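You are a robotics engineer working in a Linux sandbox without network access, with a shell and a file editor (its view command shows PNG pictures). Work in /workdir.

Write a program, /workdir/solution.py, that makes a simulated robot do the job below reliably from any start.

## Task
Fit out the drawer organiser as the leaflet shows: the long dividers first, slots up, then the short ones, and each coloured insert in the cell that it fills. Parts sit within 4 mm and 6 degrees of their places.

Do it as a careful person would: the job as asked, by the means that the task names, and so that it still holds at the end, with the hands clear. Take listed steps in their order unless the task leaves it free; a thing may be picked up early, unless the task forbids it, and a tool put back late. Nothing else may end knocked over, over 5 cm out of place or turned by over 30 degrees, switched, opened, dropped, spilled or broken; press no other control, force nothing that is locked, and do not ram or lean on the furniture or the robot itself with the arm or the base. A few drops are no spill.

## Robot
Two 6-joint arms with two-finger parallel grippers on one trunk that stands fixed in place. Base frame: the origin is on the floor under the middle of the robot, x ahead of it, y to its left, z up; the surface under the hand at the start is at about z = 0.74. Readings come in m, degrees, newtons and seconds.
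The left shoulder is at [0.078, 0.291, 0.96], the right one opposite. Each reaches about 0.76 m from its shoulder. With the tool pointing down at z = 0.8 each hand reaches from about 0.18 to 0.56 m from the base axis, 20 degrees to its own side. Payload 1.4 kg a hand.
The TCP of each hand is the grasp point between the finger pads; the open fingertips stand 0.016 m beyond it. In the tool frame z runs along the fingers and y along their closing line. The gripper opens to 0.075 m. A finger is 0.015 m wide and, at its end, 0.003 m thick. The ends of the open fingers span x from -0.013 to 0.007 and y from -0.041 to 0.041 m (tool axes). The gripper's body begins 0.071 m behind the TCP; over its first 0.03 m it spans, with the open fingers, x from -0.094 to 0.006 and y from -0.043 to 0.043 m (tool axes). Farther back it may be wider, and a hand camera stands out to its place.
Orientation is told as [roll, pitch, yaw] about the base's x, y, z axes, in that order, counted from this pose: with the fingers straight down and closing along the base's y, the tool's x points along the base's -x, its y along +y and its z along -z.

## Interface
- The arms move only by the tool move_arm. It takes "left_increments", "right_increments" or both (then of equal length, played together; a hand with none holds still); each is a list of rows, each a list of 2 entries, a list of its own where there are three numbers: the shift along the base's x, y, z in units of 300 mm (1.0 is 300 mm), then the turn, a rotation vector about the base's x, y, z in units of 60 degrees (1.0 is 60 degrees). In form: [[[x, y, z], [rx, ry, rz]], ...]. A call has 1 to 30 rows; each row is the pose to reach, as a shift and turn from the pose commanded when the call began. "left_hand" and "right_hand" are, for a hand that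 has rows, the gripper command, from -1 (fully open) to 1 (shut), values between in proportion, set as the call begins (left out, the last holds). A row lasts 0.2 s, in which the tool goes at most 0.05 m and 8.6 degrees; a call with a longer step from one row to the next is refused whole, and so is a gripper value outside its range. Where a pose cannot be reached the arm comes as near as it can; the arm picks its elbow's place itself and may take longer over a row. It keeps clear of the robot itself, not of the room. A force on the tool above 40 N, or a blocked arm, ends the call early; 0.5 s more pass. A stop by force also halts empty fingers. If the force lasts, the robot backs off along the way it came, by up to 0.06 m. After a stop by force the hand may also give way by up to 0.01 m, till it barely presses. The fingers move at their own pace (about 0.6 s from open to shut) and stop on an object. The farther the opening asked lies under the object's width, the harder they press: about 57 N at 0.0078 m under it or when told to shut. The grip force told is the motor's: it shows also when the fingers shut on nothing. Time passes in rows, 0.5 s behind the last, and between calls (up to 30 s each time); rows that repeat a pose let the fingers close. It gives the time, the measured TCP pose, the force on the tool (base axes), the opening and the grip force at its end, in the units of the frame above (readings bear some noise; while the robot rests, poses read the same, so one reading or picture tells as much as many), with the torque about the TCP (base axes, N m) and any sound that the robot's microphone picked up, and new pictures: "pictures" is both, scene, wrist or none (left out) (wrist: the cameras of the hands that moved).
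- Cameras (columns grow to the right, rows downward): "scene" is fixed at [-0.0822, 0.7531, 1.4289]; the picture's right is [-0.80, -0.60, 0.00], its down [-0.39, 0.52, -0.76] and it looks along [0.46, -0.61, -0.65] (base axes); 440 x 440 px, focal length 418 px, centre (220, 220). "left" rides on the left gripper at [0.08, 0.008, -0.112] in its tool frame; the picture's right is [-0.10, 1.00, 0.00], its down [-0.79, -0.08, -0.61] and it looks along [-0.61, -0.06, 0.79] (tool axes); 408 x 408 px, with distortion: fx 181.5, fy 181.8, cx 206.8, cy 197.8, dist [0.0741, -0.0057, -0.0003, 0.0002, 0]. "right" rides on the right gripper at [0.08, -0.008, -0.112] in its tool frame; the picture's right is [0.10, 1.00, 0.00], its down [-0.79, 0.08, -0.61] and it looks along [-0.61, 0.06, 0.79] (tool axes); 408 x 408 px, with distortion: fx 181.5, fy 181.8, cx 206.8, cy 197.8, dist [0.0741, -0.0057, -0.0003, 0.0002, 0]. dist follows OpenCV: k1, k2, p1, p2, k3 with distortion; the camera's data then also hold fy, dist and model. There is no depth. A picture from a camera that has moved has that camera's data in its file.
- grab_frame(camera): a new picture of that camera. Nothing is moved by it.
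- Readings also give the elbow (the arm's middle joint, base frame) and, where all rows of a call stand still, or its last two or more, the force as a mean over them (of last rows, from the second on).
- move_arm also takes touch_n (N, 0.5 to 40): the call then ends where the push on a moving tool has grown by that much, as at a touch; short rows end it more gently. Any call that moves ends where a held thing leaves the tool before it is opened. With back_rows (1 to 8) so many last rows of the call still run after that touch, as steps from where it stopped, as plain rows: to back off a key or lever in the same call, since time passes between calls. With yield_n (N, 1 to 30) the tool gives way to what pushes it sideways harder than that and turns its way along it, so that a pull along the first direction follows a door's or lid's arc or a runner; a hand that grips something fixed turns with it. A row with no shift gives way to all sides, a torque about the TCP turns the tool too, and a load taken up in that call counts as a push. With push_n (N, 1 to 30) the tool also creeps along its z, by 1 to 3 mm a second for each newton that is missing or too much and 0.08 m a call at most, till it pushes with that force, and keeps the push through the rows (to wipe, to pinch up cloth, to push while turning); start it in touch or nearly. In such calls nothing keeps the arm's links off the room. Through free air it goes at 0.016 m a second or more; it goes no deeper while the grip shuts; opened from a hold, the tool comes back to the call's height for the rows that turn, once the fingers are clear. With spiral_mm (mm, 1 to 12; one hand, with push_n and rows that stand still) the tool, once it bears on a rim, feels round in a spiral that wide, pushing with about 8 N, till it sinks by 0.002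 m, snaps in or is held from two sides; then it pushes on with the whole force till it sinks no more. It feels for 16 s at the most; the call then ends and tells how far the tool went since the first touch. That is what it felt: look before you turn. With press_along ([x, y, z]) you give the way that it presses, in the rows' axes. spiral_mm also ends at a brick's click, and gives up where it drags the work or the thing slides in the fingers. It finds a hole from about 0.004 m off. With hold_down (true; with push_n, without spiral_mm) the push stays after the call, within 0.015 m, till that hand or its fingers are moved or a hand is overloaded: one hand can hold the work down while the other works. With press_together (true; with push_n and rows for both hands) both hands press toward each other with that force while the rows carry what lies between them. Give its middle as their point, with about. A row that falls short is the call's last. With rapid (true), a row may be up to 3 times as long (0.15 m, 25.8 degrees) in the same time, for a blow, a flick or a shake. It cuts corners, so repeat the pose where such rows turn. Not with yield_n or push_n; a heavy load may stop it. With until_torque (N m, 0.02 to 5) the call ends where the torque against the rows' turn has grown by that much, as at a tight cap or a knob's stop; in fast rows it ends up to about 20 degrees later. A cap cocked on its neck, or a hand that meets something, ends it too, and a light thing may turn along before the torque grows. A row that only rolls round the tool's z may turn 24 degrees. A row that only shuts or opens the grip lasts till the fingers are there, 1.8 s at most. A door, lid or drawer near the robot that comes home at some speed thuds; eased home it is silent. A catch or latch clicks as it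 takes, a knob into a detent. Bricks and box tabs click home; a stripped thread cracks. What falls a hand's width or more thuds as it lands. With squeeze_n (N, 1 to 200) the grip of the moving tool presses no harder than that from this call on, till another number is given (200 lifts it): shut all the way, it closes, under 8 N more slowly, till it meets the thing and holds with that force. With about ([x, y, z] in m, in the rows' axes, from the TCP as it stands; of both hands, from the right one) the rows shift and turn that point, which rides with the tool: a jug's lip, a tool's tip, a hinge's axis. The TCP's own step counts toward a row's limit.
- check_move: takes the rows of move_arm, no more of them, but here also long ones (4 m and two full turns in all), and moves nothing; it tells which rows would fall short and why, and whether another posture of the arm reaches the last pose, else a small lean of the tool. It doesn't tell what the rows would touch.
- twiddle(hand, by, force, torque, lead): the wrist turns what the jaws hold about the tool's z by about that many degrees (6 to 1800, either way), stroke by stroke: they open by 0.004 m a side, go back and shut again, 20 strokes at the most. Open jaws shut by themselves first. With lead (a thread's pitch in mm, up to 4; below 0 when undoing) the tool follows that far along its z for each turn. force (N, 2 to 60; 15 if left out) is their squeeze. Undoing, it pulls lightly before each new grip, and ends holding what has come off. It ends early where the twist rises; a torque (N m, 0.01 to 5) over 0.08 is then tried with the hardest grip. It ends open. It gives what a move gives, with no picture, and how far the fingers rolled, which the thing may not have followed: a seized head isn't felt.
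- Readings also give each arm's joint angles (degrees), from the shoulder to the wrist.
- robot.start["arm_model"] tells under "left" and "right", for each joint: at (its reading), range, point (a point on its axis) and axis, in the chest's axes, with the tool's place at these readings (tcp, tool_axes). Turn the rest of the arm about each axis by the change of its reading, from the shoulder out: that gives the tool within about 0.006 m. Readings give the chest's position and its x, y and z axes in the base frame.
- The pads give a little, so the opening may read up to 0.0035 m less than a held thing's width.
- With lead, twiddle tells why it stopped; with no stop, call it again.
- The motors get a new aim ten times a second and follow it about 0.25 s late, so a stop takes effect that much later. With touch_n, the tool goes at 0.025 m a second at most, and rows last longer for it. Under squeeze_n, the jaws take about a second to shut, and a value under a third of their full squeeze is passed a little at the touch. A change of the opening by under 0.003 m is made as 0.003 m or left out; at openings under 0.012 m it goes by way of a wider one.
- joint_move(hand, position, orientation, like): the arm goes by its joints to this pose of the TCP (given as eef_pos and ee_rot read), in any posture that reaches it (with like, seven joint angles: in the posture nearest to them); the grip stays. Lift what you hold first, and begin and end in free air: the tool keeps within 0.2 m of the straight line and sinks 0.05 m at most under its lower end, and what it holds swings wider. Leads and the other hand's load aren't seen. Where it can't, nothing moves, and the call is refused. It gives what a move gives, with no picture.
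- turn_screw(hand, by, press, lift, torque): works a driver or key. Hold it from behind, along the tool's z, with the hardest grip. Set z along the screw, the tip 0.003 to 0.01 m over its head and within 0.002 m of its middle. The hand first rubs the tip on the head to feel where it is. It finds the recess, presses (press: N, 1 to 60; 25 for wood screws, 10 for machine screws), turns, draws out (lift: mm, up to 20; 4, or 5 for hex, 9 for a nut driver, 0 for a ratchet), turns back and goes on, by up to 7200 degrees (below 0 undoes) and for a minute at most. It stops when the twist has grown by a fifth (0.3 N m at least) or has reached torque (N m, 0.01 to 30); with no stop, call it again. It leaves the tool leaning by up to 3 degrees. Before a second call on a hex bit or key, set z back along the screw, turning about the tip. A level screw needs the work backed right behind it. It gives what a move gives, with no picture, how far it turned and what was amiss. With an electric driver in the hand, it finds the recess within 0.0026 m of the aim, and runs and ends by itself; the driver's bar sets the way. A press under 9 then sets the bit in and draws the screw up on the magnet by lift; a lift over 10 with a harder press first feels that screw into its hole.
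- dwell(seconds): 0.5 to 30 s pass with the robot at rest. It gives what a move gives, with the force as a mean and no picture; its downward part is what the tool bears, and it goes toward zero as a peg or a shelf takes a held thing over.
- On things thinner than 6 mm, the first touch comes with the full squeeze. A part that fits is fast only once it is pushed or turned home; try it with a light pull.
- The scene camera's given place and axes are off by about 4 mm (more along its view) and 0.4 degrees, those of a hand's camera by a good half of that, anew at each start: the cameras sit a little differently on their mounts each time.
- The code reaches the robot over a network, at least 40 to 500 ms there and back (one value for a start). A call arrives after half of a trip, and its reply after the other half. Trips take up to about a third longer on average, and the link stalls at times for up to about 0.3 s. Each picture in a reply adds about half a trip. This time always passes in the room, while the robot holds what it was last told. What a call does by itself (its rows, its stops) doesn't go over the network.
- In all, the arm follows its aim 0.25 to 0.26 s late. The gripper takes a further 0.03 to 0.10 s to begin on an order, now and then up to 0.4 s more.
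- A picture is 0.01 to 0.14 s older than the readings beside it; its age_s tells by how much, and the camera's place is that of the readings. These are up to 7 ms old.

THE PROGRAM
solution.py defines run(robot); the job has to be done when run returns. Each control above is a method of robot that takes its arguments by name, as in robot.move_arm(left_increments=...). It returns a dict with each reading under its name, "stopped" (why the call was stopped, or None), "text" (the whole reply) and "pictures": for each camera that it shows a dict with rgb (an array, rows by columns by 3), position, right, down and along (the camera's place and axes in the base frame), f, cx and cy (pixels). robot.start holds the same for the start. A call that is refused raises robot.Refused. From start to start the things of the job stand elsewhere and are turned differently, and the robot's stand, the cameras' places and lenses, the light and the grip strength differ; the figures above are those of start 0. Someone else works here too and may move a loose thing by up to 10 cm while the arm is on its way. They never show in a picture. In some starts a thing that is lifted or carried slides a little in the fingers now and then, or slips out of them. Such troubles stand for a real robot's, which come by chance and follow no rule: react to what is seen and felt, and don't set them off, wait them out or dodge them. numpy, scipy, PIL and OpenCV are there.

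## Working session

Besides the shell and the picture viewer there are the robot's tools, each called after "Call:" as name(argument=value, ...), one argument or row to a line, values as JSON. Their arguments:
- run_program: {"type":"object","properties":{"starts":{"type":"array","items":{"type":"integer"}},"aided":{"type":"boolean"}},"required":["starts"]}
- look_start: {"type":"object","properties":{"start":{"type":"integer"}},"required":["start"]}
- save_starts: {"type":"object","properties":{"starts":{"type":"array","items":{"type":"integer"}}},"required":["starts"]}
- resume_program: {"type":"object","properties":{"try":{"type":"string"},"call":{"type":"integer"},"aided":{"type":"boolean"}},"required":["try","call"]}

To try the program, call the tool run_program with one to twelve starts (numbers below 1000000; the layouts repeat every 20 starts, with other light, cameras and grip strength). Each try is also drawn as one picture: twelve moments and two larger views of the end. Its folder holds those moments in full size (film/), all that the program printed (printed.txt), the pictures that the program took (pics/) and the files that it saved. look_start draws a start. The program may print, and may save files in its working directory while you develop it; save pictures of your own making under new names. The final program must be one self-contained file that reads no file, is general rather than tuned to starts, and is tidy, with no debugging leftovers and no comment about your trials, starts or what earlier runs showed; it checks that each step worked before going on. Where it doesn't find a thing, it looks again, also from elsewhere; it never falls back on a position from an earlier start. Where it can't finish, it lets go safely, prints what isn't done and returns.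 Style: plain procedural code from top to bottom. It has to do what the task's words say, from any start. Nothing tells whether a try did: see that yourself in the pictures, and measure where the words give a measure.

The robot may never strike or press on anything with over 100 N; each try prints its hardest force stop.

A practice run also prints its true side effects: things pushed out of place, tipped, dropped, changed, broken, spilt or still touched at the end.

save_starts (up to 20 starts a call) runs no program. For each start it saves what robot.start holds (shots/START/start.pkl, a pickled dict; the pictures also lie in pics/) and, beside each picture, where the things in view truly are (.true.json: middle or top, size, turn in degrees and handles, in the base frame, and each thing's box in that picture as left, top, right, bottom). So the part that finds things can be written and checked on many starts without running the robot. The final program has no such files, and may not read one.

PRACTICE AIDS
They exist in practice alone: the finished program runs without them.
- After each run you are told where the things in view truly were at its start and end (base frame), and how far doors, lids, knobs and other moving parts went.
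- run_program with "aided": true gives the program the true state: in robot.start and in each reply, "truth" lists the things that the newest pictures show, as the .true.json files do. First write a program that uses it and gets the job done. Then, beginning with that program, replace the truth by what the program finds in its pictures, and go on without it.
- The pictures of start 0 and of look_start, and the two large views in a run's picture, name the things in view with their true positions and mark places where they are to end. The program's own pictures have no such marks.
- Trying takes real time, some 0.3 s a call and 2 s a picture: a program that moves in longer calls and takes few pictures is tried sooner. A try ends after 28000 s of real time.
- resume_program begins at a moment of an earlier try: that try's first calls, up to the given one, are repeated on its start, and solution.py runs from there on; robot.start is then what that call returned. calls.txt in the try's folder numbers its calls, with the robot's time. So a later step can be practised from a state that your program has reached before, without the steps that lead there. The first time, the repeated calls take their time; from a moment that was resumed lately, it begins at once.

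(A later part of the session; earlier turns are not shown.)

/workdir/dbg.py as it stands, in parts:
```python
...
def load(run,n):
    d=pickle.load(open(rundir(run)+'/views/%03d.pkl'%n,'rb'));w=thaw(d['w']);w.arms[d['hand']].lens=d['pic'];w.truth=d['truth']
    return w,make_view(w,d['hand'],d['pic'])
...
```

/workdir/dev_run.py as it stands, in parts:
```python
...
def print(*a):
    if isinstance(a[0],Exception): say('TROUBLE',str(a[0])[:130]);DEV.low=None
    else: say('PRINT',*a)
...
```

```bash
cd /workdir && python3 - <<'E'
import pickle,numpy as np
np.set_printoptions(precision=2,suppress=True,linewidth=200,sign=' ',floatmode='fixed')
R=pickle.load(open('runs/020_start3/rec.pkl','rb'))
N=[r for r in R if r[0].startswith('new')]
for r in N[5:15]+N[35:40]: print(r[0].ljust(4),'dq',r[3]-r[1],'lag',r[4]-r[3],'miss',r[3]+r[6]-r[5])
A=np.array([[r[3]-r[1],r[4]-r[3],r[4]-r[2]] for r in R])
for j in range(6):
    for s in (-1,1):
        out=[]
        for lo,hi in((.12,.3),(.3,.6),(.6,9)):
            m=(s*A[:,0,j]>lo)&(s*A[:,0,j]<hi);out.append('%2d %5.2f±%.2f'%(m.sum(),A[m,1,j].mean(),A[m,1,j].std()) if m.sum()>2 else ' '*13)
        print(j+1,s,' | '.join(out))
E
```

```text
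new  dq [ 1.22  0.93  1.71 -2.33  0.58  0.92] lag [-0.05  0.89  0.14 -0.97  0.49  0.18] miss [ 0.40 -0.24  0.28  0.52 -0.14  0.07]
new  dq [ 0.02  1.28  0.89 -2.32  0.14  0.11] lag [-0.08  0.78  0.01 -1.00  0.86  0.38] miss [ 0.23  0.11  0.16  0.03 -0.38 -0.21]
new  dq [ 0.06  0.56  0.77 -1.62  0.50  0.08] lag [-0.13  0.70  0.29 -1.18  0.63  0.30] miss [ 0.66  0.12 -0.25  0.19  0.08  0.04]
new  dq [-0.05  0.57  0.31 -0.71  0.04  0.34] lag [-0.08  0.67  0.69 -1.68  0.78  0.15] miss [ 0.45  0.10 -0.52  0.59 -0.11  0.16]
newd dq [ 0.01  1.36  1.54 -2.86  0.06  0.11] lag [-0.10  0.70  0.67 -1.82  0.79  0.04] miss [ 0.45  0.01 -0.25  0.44 -0.06  0.28]
new  dq [ 0.75  1.82  1.37 -2.94  0.33  0.62] lag [-0.03  0.21  0.48 -1.00  0.53 -0.03] miss [ 0.36  0.44 -0.06  0.55 -0.18  0.34]
new  dq [-0.01  0.21  0.72 -1.60  0.34  0.04] lag [-0.03  0.50  0.86 -1.79  0.74 -0.03] miss [ 0.14 -0.29 -0.38  0.79 -0.21 -0.00]
new  dq [ 0.02  0.49  1.65 -2.35  0.42  0.08] lag [-0.02  0.74  0.52 -1.45  0.75  0.19] miss [-0.01 -0.36  0.19 -0.02 -0.10 -0.29]
new  dq [-0.04  0.73  0.66 -1.24  0.19  0.34] lag [ 0.14  0.79  0.35 -1.30  0.84  0.23] miss [-0.32 -0.23  0.27 -0.17 -0.14 -0.18]
newd dq [ 0.13  1.66  0.71 -2.32  0.07  0.12] lag [ 0.19  0.68  0.77 -1.60  0.85  0.21] miss [-0.23 -0.01 -0.29  0.22 -0.08 -0.07]
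new  dq [ 0.37  1.52  1.84 -3.20  0.03  0.20] lag [ 0.42  0.71  0.19 -0.92  0.72  0.60] miss [-0.29 -0.06  0.23  0.47 -0.37 -0.36]
new  dq [ 0.72  1.03  0.85 -2.43  0.66  0.73] lag [ 0.20  0.67  0.15 -0.79  0.82  0.61] miss [ 0.24  0.04  0.05 -0.13 -0.10 -0.01]
new  dq [ 0.13  0.39  1.07 -1.56  0.04  0.06] lag [ 0.06  0.75  0.26 -0.86  0.98  0.59] miss [ 0.58 -0.06 -0.09  0.02 -0.20  0.02]
new  dq [ 0.00  0.59  0.47 -0.85  0.26  0.47] lag [ 0.06  0.79  0.42 -1.12  1.05  0.34] miss [ 0.45 -0.07 -0.21  0.27 -0.17  0.26]
newd dq [ 0.09  1.69  1.40 -3.14  0.47  0.06] lag [-0.03  0.57  0.39 -0.82  0.68  0.28] miss [ 0.62  0.18 -0.08 -0.17  0.29  0.30]
1 -1  3 -0.12±0.17 |  6 -0.18±0.05 |              
1 1 17  0.09±0.12 | 17  0.20±0.11 | 10  0.12±0.13
2 -1               |               |              
2 1  4  0.53±0.16 | 27  0.65±0.14 | 66  0.61±0.17
3 -1               |               |              
3 1  4  0.60±0.16 | 20  0.58±0.21 | 71  0.41±0.24
4 -1               |  3 -1.54±0.14 | 97 -1.18±0.29
4 1               |               |              
5 -1  7 -0.33±0.12 |               |              
5 1 17  0.77±0.19 | 26  0.73±0.18 |  7  0.68±0.15
6 -1  5 -0.16±0.09 |  4 -0.27±0.05 |              
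6 1 14  0.35±0.20 | 16  0.29±0.19 | 19  0.29±0.16
```

```bash
cd /workdir && wc -l src/*.py
```

```text
  209 src/a_base.py
  143 src/b_shapes.py
  139 src/c_state.py
  218 src/d_vision.py
  112 src/e_body.py
  136 src/f_motion.py
  220 src/g_find.py
  132 src/gg_hunt.py
  208 src/h_plan.py
  353 src/i_work.py
 1870 total
```

```bash
cd /workdir && cat src/a_base.py src/b_shapes.py src/c_state.py
```

```text
"""Fit out the drawer organiser: long dividers, short dividers, then the coloured inserts.

The hand cameras see everything. Edge models of the parts are matched to each picture, and one
Kalman filter keeps the poses of the parts, the grips and the errors of both arms up to date.
Lengths are in metres, angles in degrees, poses are 4 x 4 matrices in the base frame.
"""
from types import SimpleNamespace

import cv2
import numpy as np
from scipy.ndimage import gaussian_filter1d, maximum_filter1d
from scipy.optimize import linear_sum_assignment
from scipy.spatial.transform import Rotation

HANDS = ("left", "right")
OTHER = {"left": "right", "right": "left"}
SIDE = {"left": 1, "right": -1}
TABLE = 0.74


class Trouble(Exception):
    """A step did not work."""


# ---------------------------------------------------------------- poses

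def shift(x=0.0, y=0.0, z=0.0):
    x, y, z = np.broadcast_arrays(x, y, z)
    pose = np.tile(np.eye(4), x.shape + (1, 1))
    pose[..., 0, 3], pose[..., 1, 3], pose[..., 2, 3] = x, y, z
    return pose


def turn(axis, degrees):
    angle = np.radians(degrees)
    i, j = {"x": (1, 2), "y": (2, 0), "z": (0, 1)}[axis]
    pose = np.tile(np.eye(4), np.shape(angle) + (1, 1))
    pose[..., i, i] = pose[..., j, j] = np.cos(angle)
    pose[..., j, i] = np.sin(angle)
    pose[..., i, j] = -np.sin(angle)
    return pose


def invert(pose):
    back = np.array(pose)
    back[..., :3, :3] = np.swapaxes(pose[..., :3, :3], -1, -2)
    back[..., :3, 3:] = -back[..., :3, :3] @ pose[..., :3, 3:]
    return back


def from_twist(twist):
    """The pose for a shift and a rotation vector (radians)."""
    twist = np.asarray(twist, float)
    pose = shift(twist[..., 0], twist[..., 1], twist[..., 2])
    matrices = Rotation.from_rotvec(twist[..., 3:].reshape(-1, 3)).as_matrix()
    pose[..., :3, :3] = matrices.reshape(twist.shape[:-1] + (3, 3))
    return pose


def to_twist(pose):
    vectors = Rotation.from_matrix(pose[..., :3, :3].reshape(-1, 3, 3)).as_rotvec()
    return np.concatenate([pose[..., :3, 3], vectors.reshape(pose.shape[:-2] + (3,))], -1)


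def carry(pose, points):
    return np.asarray(points) @ np.swapaxes(pose[..., :3, :3], -1, -2) + pose[..., None, :3, 3]


def heading(pose):
    return np.degrees(np.arctan2(pose[..., 1, 0], pose[..., 0, 0]))


def lean(pose):
    return np.degrees(np.arccos(np.clip(pose[..., 2, 2], -1, 1)))


def length(vectors):
    return np.linalg.norm(vectors, axis=-1)


def spread(mm, degrees):
    """Standard deviations of a twist."""
    return np.r_[np.broadcast_to(mm, 3) / 1000, np.radians(np.broadcast_to(degrees, 3))]


# ---------------------------------------------------------------- the arms

DOWN = turn("y", 180)
LOWEST = np.array([-148, -88, 28, -88, 2, -118])
HIGHEST = np.array([173, 118, 175, 88, 178, 118])
HOME = np.array([0, 2, 105, 62, 90, 0])
UPPER_ARM, FOREARM, FOREARM_ANGLE = 0.264, 0.25224, 13.761
LINK_MASSES = ((1, 1.47), (2, 0.98), (3, 0.47), (4, 0.4), (5, 0.7))
DEAD_BAND = np.array([0.13, 0.65, 0.42, 0.45, 0.35, 0.24])
BACKLASH = np.array([0.16, 0.03, 0.03, 0.04, 0.07, 0.06])
LEADS = np.outer((-1, 1), DEAD_BAND + BACKLASH)
STILL = 0.08

# What is unknown about an arm: zero of each joint, shift and tilt of its foot, seat of its camera,
# sag of four joints for each N m, and what is left over in each joint at the present posture.
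ZERO, FOOT, SEAT, SAG, REST = slice(0, 6), slice(6, 11), slice(11, 17), slice(17, 21), slice(21, 27)
ARM_GUESS = np.r_[np.zeros(10), -1.0, np.zeros(6), 0.02, 0.04, 0.55, 0.5, np.zeros(6)]
ARM_SPREAD = np.r_[1.5, 1.2, 1.2, 2.0, 2.5, 2.5, [0.0025] * 3, 0.5, 0.5,
                   spread([1.5, 1.5, 3], 0.3), 0.05, 0.08, 0.15, 0.25, [0.07] * 6]


def shoulder(hand):
    return np.array([0.06, 0.3 * SIDE[hand], 0.96])


def links(hand, q):
    """The frames at the six joints and at the TCP."""
    side = SIDE[hand]
    frames = [shift(*shoulder(hand)) @ turn("z", -side * q[..., 0])]
    frames.append(frames[-1] @ shift(0.02) @ turn("y", q[..., 1]))
    frames.append(frames[-1] @ shift(z=UPPER_ARM) @ turn("y", q[..., 2] - 90))
    frames.append(frames[-1] @ shift(0.245, 0, 0.06) @ turn("y", q[..., 3] - 90))
    frames.append(frames[-1] @ shift(z=-0.074) @ turn("x", side * (q[..., 4] - 90)))
    frames.append(frames[-1] @ turn("z", side * q[..., 5]))
    frames.append(frames[-1] @ shift(-0.044, 0, -0.1663) @ DOWN)
    return frames


def tool_pose(hand, q):
    return links(hand, q)[-1]


def joints_for(hand, pose):
    """Joint angles for tool poses; NaN where they are too far away."""
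    side = SIDE[hand]
    wrist = pose[..., :3, 3] - 0.044 * pose[..., :3, 0] - 0.1663 * pose[..., :3, 2] - shoulder(hand)
    bearing = np.degrees(np.arctan2(wrist[..., 1], wrist[..., 0]))
    local = turn("z", -bearing) @ pose
    pitch = np.arctan2(-local[..., 0, 2], -local[..., 2, 2])
    out = length(wrist[..., :2]) - 0.02 + 0.074 * np.sin(pitch)
    up = wrist[..., 2] + 0.074 * np.cos(pitch)
    span = np.hypot(out, up)
    with np.errstate(invalid="ignore"):
        inner = np.arccos((UPPER_ARM ** 2 + span ** 2 - FOREARM ** 2) / (2 * UPPER_ARM * span))
        elbow = np.arccos((UPPER_ARM ** 2 + FOREARM ** 2 - span ** 2) / (2 * UPPER_ARM * FOREARM))
    q2 = 90 - np.degrees(np.arctan2(up, out) + inner)
    q3 = 180 + FOREARM_ANGLE - np.degrees(elbow)
    left_over = turn("y", -np.degrees(pitch)) @ local @ DOWN
    q5 = np.degrees(np.arctan2(-left_over[..., 1, 2], left_over[..., 2, 2]))
    q6 = np.degrees(np.arctan2(-left_over[..., 0, 1], left_over[..., 0, 0]))
    return np.stack([-side * bearing, q2, q3, np.degrees(pitch) - q2 - q3 + 180, 90 + side * q5, side * q6], -1)


def room_in_joints(q):
    """How many degrees the joint nearest to its end has left."""
    return np.nan_to_num(np.minimum(q - LOWEST, HIGHEST - q).min(-1), nan=-90.0)


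def gravity_torques(hand, q):
    """The weight's torque on the second to fifth joint."""
    frames = links(hand, q)
    at = [frame[..., :3, 3] for frame in frames]
    centres = {j: (at[j] + at[j + 1]) / 2 for j in (1, 2, 3)}
    centres[4], centres[5] = at[4], at[5] - 0.07 * frames[5][..., :3, 2]
    torques = []
    for j in range(1, 5):
        axis = frames[j][..., :3, 1] if j < 4 else SIDE[hand] * frames[j][..., :3, 0]
        moment = sum(mass * (centres[k] - at[j]) for k, mass in LINK_MASSES if k >= j)
        torques.append((np.cross(moment, [0, 0, -9.81]) * axis).sum(-1))
    return np.stack(torques, -1)


def joint_errors(hand, q, errors):
    total = errors[..., ZERO] + errors[..., REST] + 0 * q
    total[..., 1:5] += errors[..., SAG] * gravity_torques(hand, q)
    return total


def foot_error(hand, errors):
    foot = np.moveaxis(errors[..., FOOT], -1, 0)
    at = shift(*shoulder(hand))
    return at @ shift(*foot[:3]) @ turn("x", foot[3]) @ turn("y", foot[4]) @ invert(at)


def true_pose(hand, q, errors):
    """Where the tool truly is when the motors stand at q."""
    return foot_error(hand, errors) @ tool_pose(hand, q + joint_errors(hand, q, errors))


def motors_for(hand, pose, errors):
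    """Where the motors have to stand for the tool to be truly at this pose."""
    q = joints_for(hand, invert(foot_error(hand, errors)) @ pose)
    return q - joint_errors(hand, q, errors)


def reading_pose(reply, hand):
    pose = shift(*reply[hand + "_eef_pos"])
    pose[:3, :3] = Rotation.from_euler("xyz", reply[hand + "_ee_rot"], degrees=True).as_matrix()
    return pose @ DOWN


def joints_of(reply, hand):
    """The pose is read more finely than the joints; near a straight elbow the joints' own readings are better."""
    told, q = np.delete(reply[hand + "_joint angles"], 2), joints_for(hand, reading_pose(reply, hand))
    return q if np.abs(q - told).max() < 0.25 else told


def picture_pose(picture):
    pose = shift(*picture["position"])
    u, _, v = np.linalg.svd(np.array([picture["right"], picture["down"], picture["along"]]).T)
    pose[:3, :3] = u @ v
    return pose


# ---------------------------------------------------------------- the parts (sizes in mm)

CASE = dict(outer=(165, 120), inner=(155, 110), top=58, floor=8, feet=1.7, groove=3.35, mouth=5.3, lead=5, depth=4)
SHORT_PLACES = (-100, -29, 56)
LONG_PLACES = (-56, 19)
DIVIDER = dict(long=158, short=113, height=25, thickness=3, slot=3.35, mouth=5.3, lead=5, bottom=0, corner=2)
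RACK = dict(half=(165, 120), top=9, clip_in=28, clip_length=10, clip_gap=4, clip_width=6, clip_top=25)
RACK_ROWS = (("long", 96), ("long", 48), ("short", 0), ("short", -48), ("short", -96))
INSERT = dict(height=34, wall=2.6, round=4, foot=3)
INSERTS = {"red": ((24.5, 42.5), (-129, 66)), "blue": ((31, 24), (-64.5, -84.5)),
           "yellow": ((38, 33), (13.5, -18.5)), "green": ((46.5, 24), (107, -84.5))}
CORNERS = np.array([(-1, -1), (1, -1), (1, 1), (-1, 1)])


def make_shape(edges, boxes, hull, colour):
    """Weighted points along the edges, the boxes that hide them, and fewer boxes to keep clear of.

    A rounded edge is given by the axis of its rounding and by the bulge from there to its crest.
    """
    bulges = np.array([edge[3] if len(edge) > 3 else (0, 0, 0) for edge in edges]) / 1000
    ends = np.array([edge[:2] for edge in edges], float) / 1000
    along = ends[:, 1] - ends[:, 0]
    counts = np.maximum(1, np.round(length(along) / 0.004)).astype(int)
    index = np.repeat(np.arange(len(edges)), counts)
    part = np.concatenate([(np.arange(n) + 0.5) / n for n in counts])
    boxes, hull = (np.sort(np.array(pairs, float), 1) / 1000 for pairs in (boxes, hull))
    bounds = np.array([boxes[:, 0].min(0), boxes[:, 1].max(0)])
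    ticks = [np.linspace(low + 0.003, high - 0.003, 1 + round((high - low) / 0.025)) for low, high in bounds.T]
    return SimpleNamespace(points=ends[index, 0] + part[:, None] * along[index], edge=index, colour=colour,
                           tangents=(along / length(along)[:, None])[index], boxes=boxes, hull=hull, bounds=bounds,
                           weights=np.array([edge[2] for edge in edges])[index], bulges=bulges[index],
                           skin=np.stack(np.meshgrid(*ticks), -1).reshape(-1, 3))


def outline(half, z, weight, trim=0):
    """The four sides of a level rectangle."""
    edges = []
    for a, b in zip(CORNERS, np.roll(CORNERS, -1, 0)):
        cut = trim * (b - a) / 2
        edges.append(((*(a * half + cut), z), (*(b * half - cut), z), weight))
    return edges


def uprights(half, low, high, weight):
    return [((*corner, low), (*corner, high), weight) for corner in CORNERS * half]


def case_shape():
    c = SimpleNamespace(**CASE)
    edges = (outline(c.outer, c.top, 1) + outline(c.outer, c.feet, 0.5) + uprights(c.outer, c.feet, c.top, 1)
             + uprights(c.inner, c.floor, c.top, 0.3))
    boxes = [((-c.outer[0], -c.outer[1], c.feet), (*c.outer, c.floor))]
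    hull = list(boxes)
    for axis, grooves in ((0, SHORT_PLACES), (1, LONG_PLACES)):
        face, back, neck = c.inner[1 - axis], c.outer[1 - axis], c.top - c.lead
        for side in (-1, 1):
            def at(along, across, z):
                return (along, side * across, z) if axis == 0 else (side * across, along, z)
            boxes.append((at(-c.outer[axis], face + c.depth, c.feet), at(c.outer[axis], back, c.top)))
            hull.append((at(-c.outer[axis], face, c.feet), at(c.outer[axis], back, c.top)))
            stops = (-c.inner[axis], *grooves, c.inner[axis])
            for a, b in zip(stops, stops[1:]):
                narrow = (a + c.groove * (a in grooves), b - c.groove * (b in grooves))
                wide = (a + c.mouth * (a in grooves), b - c.mouth * (b in grooves))
                boxes.append((at(narrow[0], face, c.feet), at(narrow[1], back, neck)))
                boxes.append((at(wide[0], face, c.feet), at(wide[1], back, c.top)))
                edges.append((at(wide[0], face, c.top), at(wide[1], face, c.top), 0.7))
                edges.append((at(narrow[0], face, c.floor), at(narrow[1], face, c.floor), 0.2))
            for middle in grooves:
                for lip in (-1, 1):
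                    flank, mouth = middle + lip * c.groove, middle + lip * c.mouth
                    edges.append((at(flank, face, c.floor), at(flank, face, neck), 0.8))
                    edges.append((at(flank, face + c.depth, c.floor), at(flank, face + c.depth, neck), 0.3))
                    edges.append((at(mouth, face, c.top), at(mouth, face + c.depth, c.top), 0.3))
    return make_shape(edges, boxes, hull, "wood")


def divider_shape(kind):
    d = SimpleNamespace(**DIVIDER)
    half, top = DIVIDER[kind], d.height
    slots, up = (SHORT_PLACES, 1) if kind == "long" else (LONG_PLACES, -1)
    path = [(half - d.corner, top), (half, top - d.corner), (half, d.corner - top), (half - d.corner, -top)]
    path += [(-x, z) for x, z in path[::-1]]
    for middle in slots:
        flank = [(d.mouth, top), (d.slot, top - d.lead), (d.slot, d.bottom)]
        path += [(middle - x, z) for x, z in flank] + [(middle + x, z) for x, z in flank[::-1]]
    edges = []
    for (xa, za), (xb, zb) in zip(path, path[1:] + path[:1]):
        weight = 1 if np.hypot(xb - xa, zb - za) > 10 else 0.3
        edges += [((xa, y, up * za), (xb, y, up * zb), weight) for y in (-d.thickness, d.thickness)]
        edges.append(((xa, -d.thickness, up * za), (xa, d.thickness, up * za), 0.3))
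    boxes = [((-half, -d.thickness, up * (d.corner - top)), (half, d.thickness, up * d.bottom)),
             ((d.corner - half, -d.thickness, -up * top), (half - d.corner, d.thickness, up * d.bottom))]
    stops = (-half, *slots, half)
    for a, b in zip(stops, stops[1:]):
        for in_slot, at_end, z in ((d.slot, 0, top - d.lead), (d.mouth, d.corner, top)):
            boxes.append(((a + (in_slot if a in slots else at_end), -d.thickness, 0),
                          (b - (in_slot if b in slots else at_end), d.thickness, up * z)))
    return make_shape(edges, boxes, [((-half, -d.thickness, -top), (half, d.thickness, top))], "wood")


def rack_shape():
    r = SimpleNamespace(**RACK)
    edges = outline(r.half, r.top, 1) + outline(r.half, 0, 0.5) + uprights(r.half, 0, r.top, 0.5)
    boxes = [((-r.half[0], -r.half[1], 0), (*r.half, r.top))]
    for kind, y in RACK_ROWS:
        for end, side in CORNERS:
            x = end * (DIVIDER[kind] - r.clip_in)
            boxes.append(((x - r.clip_length, y + side * r.clip_gap, r.top),
                          (x + r.clip_length, y + side * (r.clip_gap + r.clip_width), r.clip_top)))
    return make_shape(edges, boxes, boxes[:1], "wood")


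def insert_shape(colour):
    i = SimpleNamespace(**INSERT)
    outer = np.array(INSERTS[colour][0])
    inner, square, waist = outer - i.wall, outer - 0.3 * i.round, i.foot - i.height
    edges = outline(outer, i.height, 1, i.round) + outline(inner, i.height, 1, i.round - 1)
    edges += [(*edge, i.foot * np.array([*way, -1]) / np.sqrt(2))
              for edge, way in zip(outline(outer - i.foot, waist, 1, 1), ((0, -1), (1, 0), (0, 1), (-1, 0)))]
    edges += [(*edge, i.round * np.array([*way, 0]) / np.sqrt(2))
              for edge, way in zip(uprights(outer - i.round, waist, i.height, 0.7), CORNERS)]
    boxes = [((*(0.6 * i.foot - outer), -i.height), (*(outer - 0.6 * i.foot), waist))]
    for side in (-1, 1):
        boxes.append(((side * inner[0], -square[1], waist), (side * square[0], square[1], i.height)))
        boxes.append(((-square[0], side * inner[1], waist), (square[0], side * square[1], i.height)))
    return make_shape(edges, boxes, boxes, colour)


def corners(part):
    """The four lower corners of a part, then the four upper ones."""
    return np.array([(*corner, z) for z in part.shape.bounds[:, 2] for corner in CORNERS * part.shape.bounds[1, :2]])


def seat_pose(kind, place=None):
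    """The pose of a part in the case."""
    if kind == "long":
        return shift(0, place / 1000, (CASE["floor"] + DIVIDER["height"]) / 1000)
    if kind == "short":
        return shift(place / 1000, 0, (CASE["floor"] + DIVIDER["height"]) / 1000) @ turn("z", 90)
    return shift(*np.array([*INSERTS[kind][1], CASE["floor"] + INSERT["height"]]) / 1000)


# ---------------------------------------------------------------- what is known

TABLE_TOP = ((0.1, -1.0, 0.5), (1.2, 1.0, TABLE))
SLAB = ((-0.2, -0.46, 0.79), (0.164, 0.46, 0.91))
LEAFLET = ((0, -0.26, 0), (0.2, 0.26, 0.33))
MAST = ((-0.07, -0.04, 0.8), (0.02, 0.04, 1.6))


def new_world(robot):
    w = SimpleNamespace(robot=robot, things=[], arms={}, tables={}, dragged=np.zeros(3), surveyed=False,
                        mean=np.tile(ARM_GUESS, 2), cov=np.diag(np.tile(ARM_SPREAD, 2) ** 2), random=np.random.default_rng(0),
                        furniture=[(np.eye(4), np.array([box])) for box in (TABLE_TOP, SLAB, MAST)])
    for i, hand in enumerate(HANDS):
        pose = reading_pose(robot.start, hand)
        q = joints_for(hand, pose)
        w.arms[hand] = SimpleNamespace(
            q=q, slack=np.zeros(6), aim=q.copy(), leads=LEADS.copy(), visited=[], shunned=np.zeros((0, 6)),
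            opening=robot.start[hand + "_opening"], lens=robot.start["pictures"][hand],
            mount=invert(pose) @ picture_pose(robot.start["pictures"][hand]),
            slot=slice(i * len(ARM_GUESS), (i + 1) * len(ARM_GUESS)))
    w.case, w.rack = add_thing(w, "case", case_shape()), add_thing(w, "rack", rack_shape())
    w.dividers = [add_thing(w, kind, divider_shape(kind)) for kind, _ in RACK_ROWS]
    w.inserts = [add_thing(w, colour, insert_shape(colour)) for colour in INSERTS]
    w.kinds = {kind: [part for part in w.things if part.name == kind] for kind in ("long", "short", *INSERTS)}
    w.seats = [SimpleNamespace(kind=kind, stage=kind, tries=0, goals=[seat_pose(kind, place)])
               for kind, places in (("long", LONG_PLACES), ("short", SHORT_PLACES)) for place in places]
    w.seats += [SimpleNamespace(kind=colour, stage="inserts", tries=0, goals=seat_pose(colour) @ turn("z", [0, 180]))
                for colour in INSERTS]
    for divider, (_, y) in zip(w.dividers, RACK_ROWS):
        pose = shift(0, y / 1000, (RACK["top"] + DIVIDER["height"]) / 1000)
        put(w, divider, pose, doubt_about(spread([1, 0.5, 0.1], [1, 0.05, 0.2])), w.rack)
    return w


def add_thing(w, name, shape):
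    """A thing's pose counts from its parent: the base (None), a hand or another thing."""
    thing = SimpleNamespace(name=name, shape=shape, pose=None, parent=None, last=None, origin=None, votes=0,
                            slot=slice(len(w.mean), len(w.mean) + 6))
    w.mean = np.r_[w.mean, np.zeros(6)]
    w.cov = np.pad(w.cov, (0, 6))
    w.things.append(thing)
    return thing


def doubt_about(deviations, frame=np.eye(4)):
    """The covariance of a thing's twist, for deviations along and about the axes of a frame on it."""
    slopes = to_twist(frame @ from_twist(1e-5 * np.eye(6)) @ invert(frame)).T / 1e-5
    return slopes @ np.diag(deviations ** 2) @ slopes.T


def put(w, thing, pose, doubt, parent=None):
    """Forget what was known of a thing's pose."""
    thing.pose, thing.parent = pose, parent
    w.mean[thing.slot] = 0
    w.cov[thing.slot] = w.cov[:, thing.slot] = 0
    w.cov[thing.slot, thing.slot] = doubt


def forget(w, thing):
    """The thing is lost; it will be sought around its last place."""
    if is_found(thing):
        thing.last = pose_of(w, thing)
    put(w, thing, None, 0)


def loosen(w, thing, doubt):
    w.cov[thing.slot, thing.slot] += doubt


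def pose_of(w, what, state=None):
    """The best guess for a thing or for a hand's tool, or the poses for a stack of states."""
    state = w.mean if state is None else state
    if what is None:
        return np.eye(4)
    if isinstance(what, str):
        arm = w.arms[what]
        return true_pose(what, arm.q + arm.slack, state[..., arm.slot])
    return pose_of(w, what.parent, state) @ what.pose @ from_twist(state[..., what.slot])


def camera_pose(w, hand, state=None):
    state = w.mean if state is None else state
    arm = w.arms[hand]
    return pose_of(w, hand, state) @ arm.mount @ from_twist(state[..., arm.slot][..., SEAT])


def is_held(thing):
    return isinstance(thing.parent, str)


def is_found(thing):
    return thing.pose is not None and (thing.parent is None or is_held(thing) or is_found(thing.parent))


def within(w, thing, frame):
    return invert(pose_of(w, frame)) @ pose_of(w, thing)


def hand_down(w, thing, parent, doubt):
    """The thing stays where it is, but from now on it goes with another parent."""
    put(w, thing, within(w, thing, parent), doubt, parent)


def children(w, parent):
    return [thing for thing in w.things if thing.parent is parent or is_held(thing) and thing.parent == parent]


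def note_joints(w, hand, q):
    """The arm has moved: the part of its error that no model explains is drawn anew."""
    arm = w.arms[hand]
    keep = 0.45 * np.exp(-np.abs(q - arm.q).max() / 30)
    arm.q, arm.slack = q, -BACKLASH * np.tanh((arm.aim - q) / 0.15)
    rest = np.arange(len(w.mean))[arm.slot][REST]
    w.mean[rest] *= keep
    w.cov[rest] *= keep
    w.cov[:, rest] *= keep
    w.cov[rest, rest] += (1 - keep ** 2) * ARM_SPREAD[REST] ** 2


def sight(w, hand, thing):
    """The thing's pose from a camera, and how that pose turns on each number of the state."""
    states = w.mean + np.vstack([np.zeros(len(w.mean)), 1e-5 * np.eye(len(w.mean))])
    poses = invert(camera_pose(w, hand, states)) @ pose_of(w, thing, states)
    return poses[0], to_twist(invert(poses[0]) @ poses[1:]).T / 1e-5


def learn(w, view, thing, match):
    """One iterated Kalman update with a thing's pose as a camera saw it."""
    before = w.mean.copy()
    for _ in range(3):
        pose, slopes = sight(w, view.hand, thing)
        step = to_twist(invert(pose) @ match.pose) + slopes @ (w.mean - before)
        gain = w.cov @ slopes.T @ np.linalg.inv(np.eye(6) + match.information @ slopes @ w.cov @ slopes.T)
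        w.mean = before + gain @ (match.information @ step + match.pull)
    w.cov -= gain @ match.information @ slopes @ w.cov
    w.cov = (w.cov + w.cov.T) / 2
    view.camera = camera_pose(w, view.hand)
```

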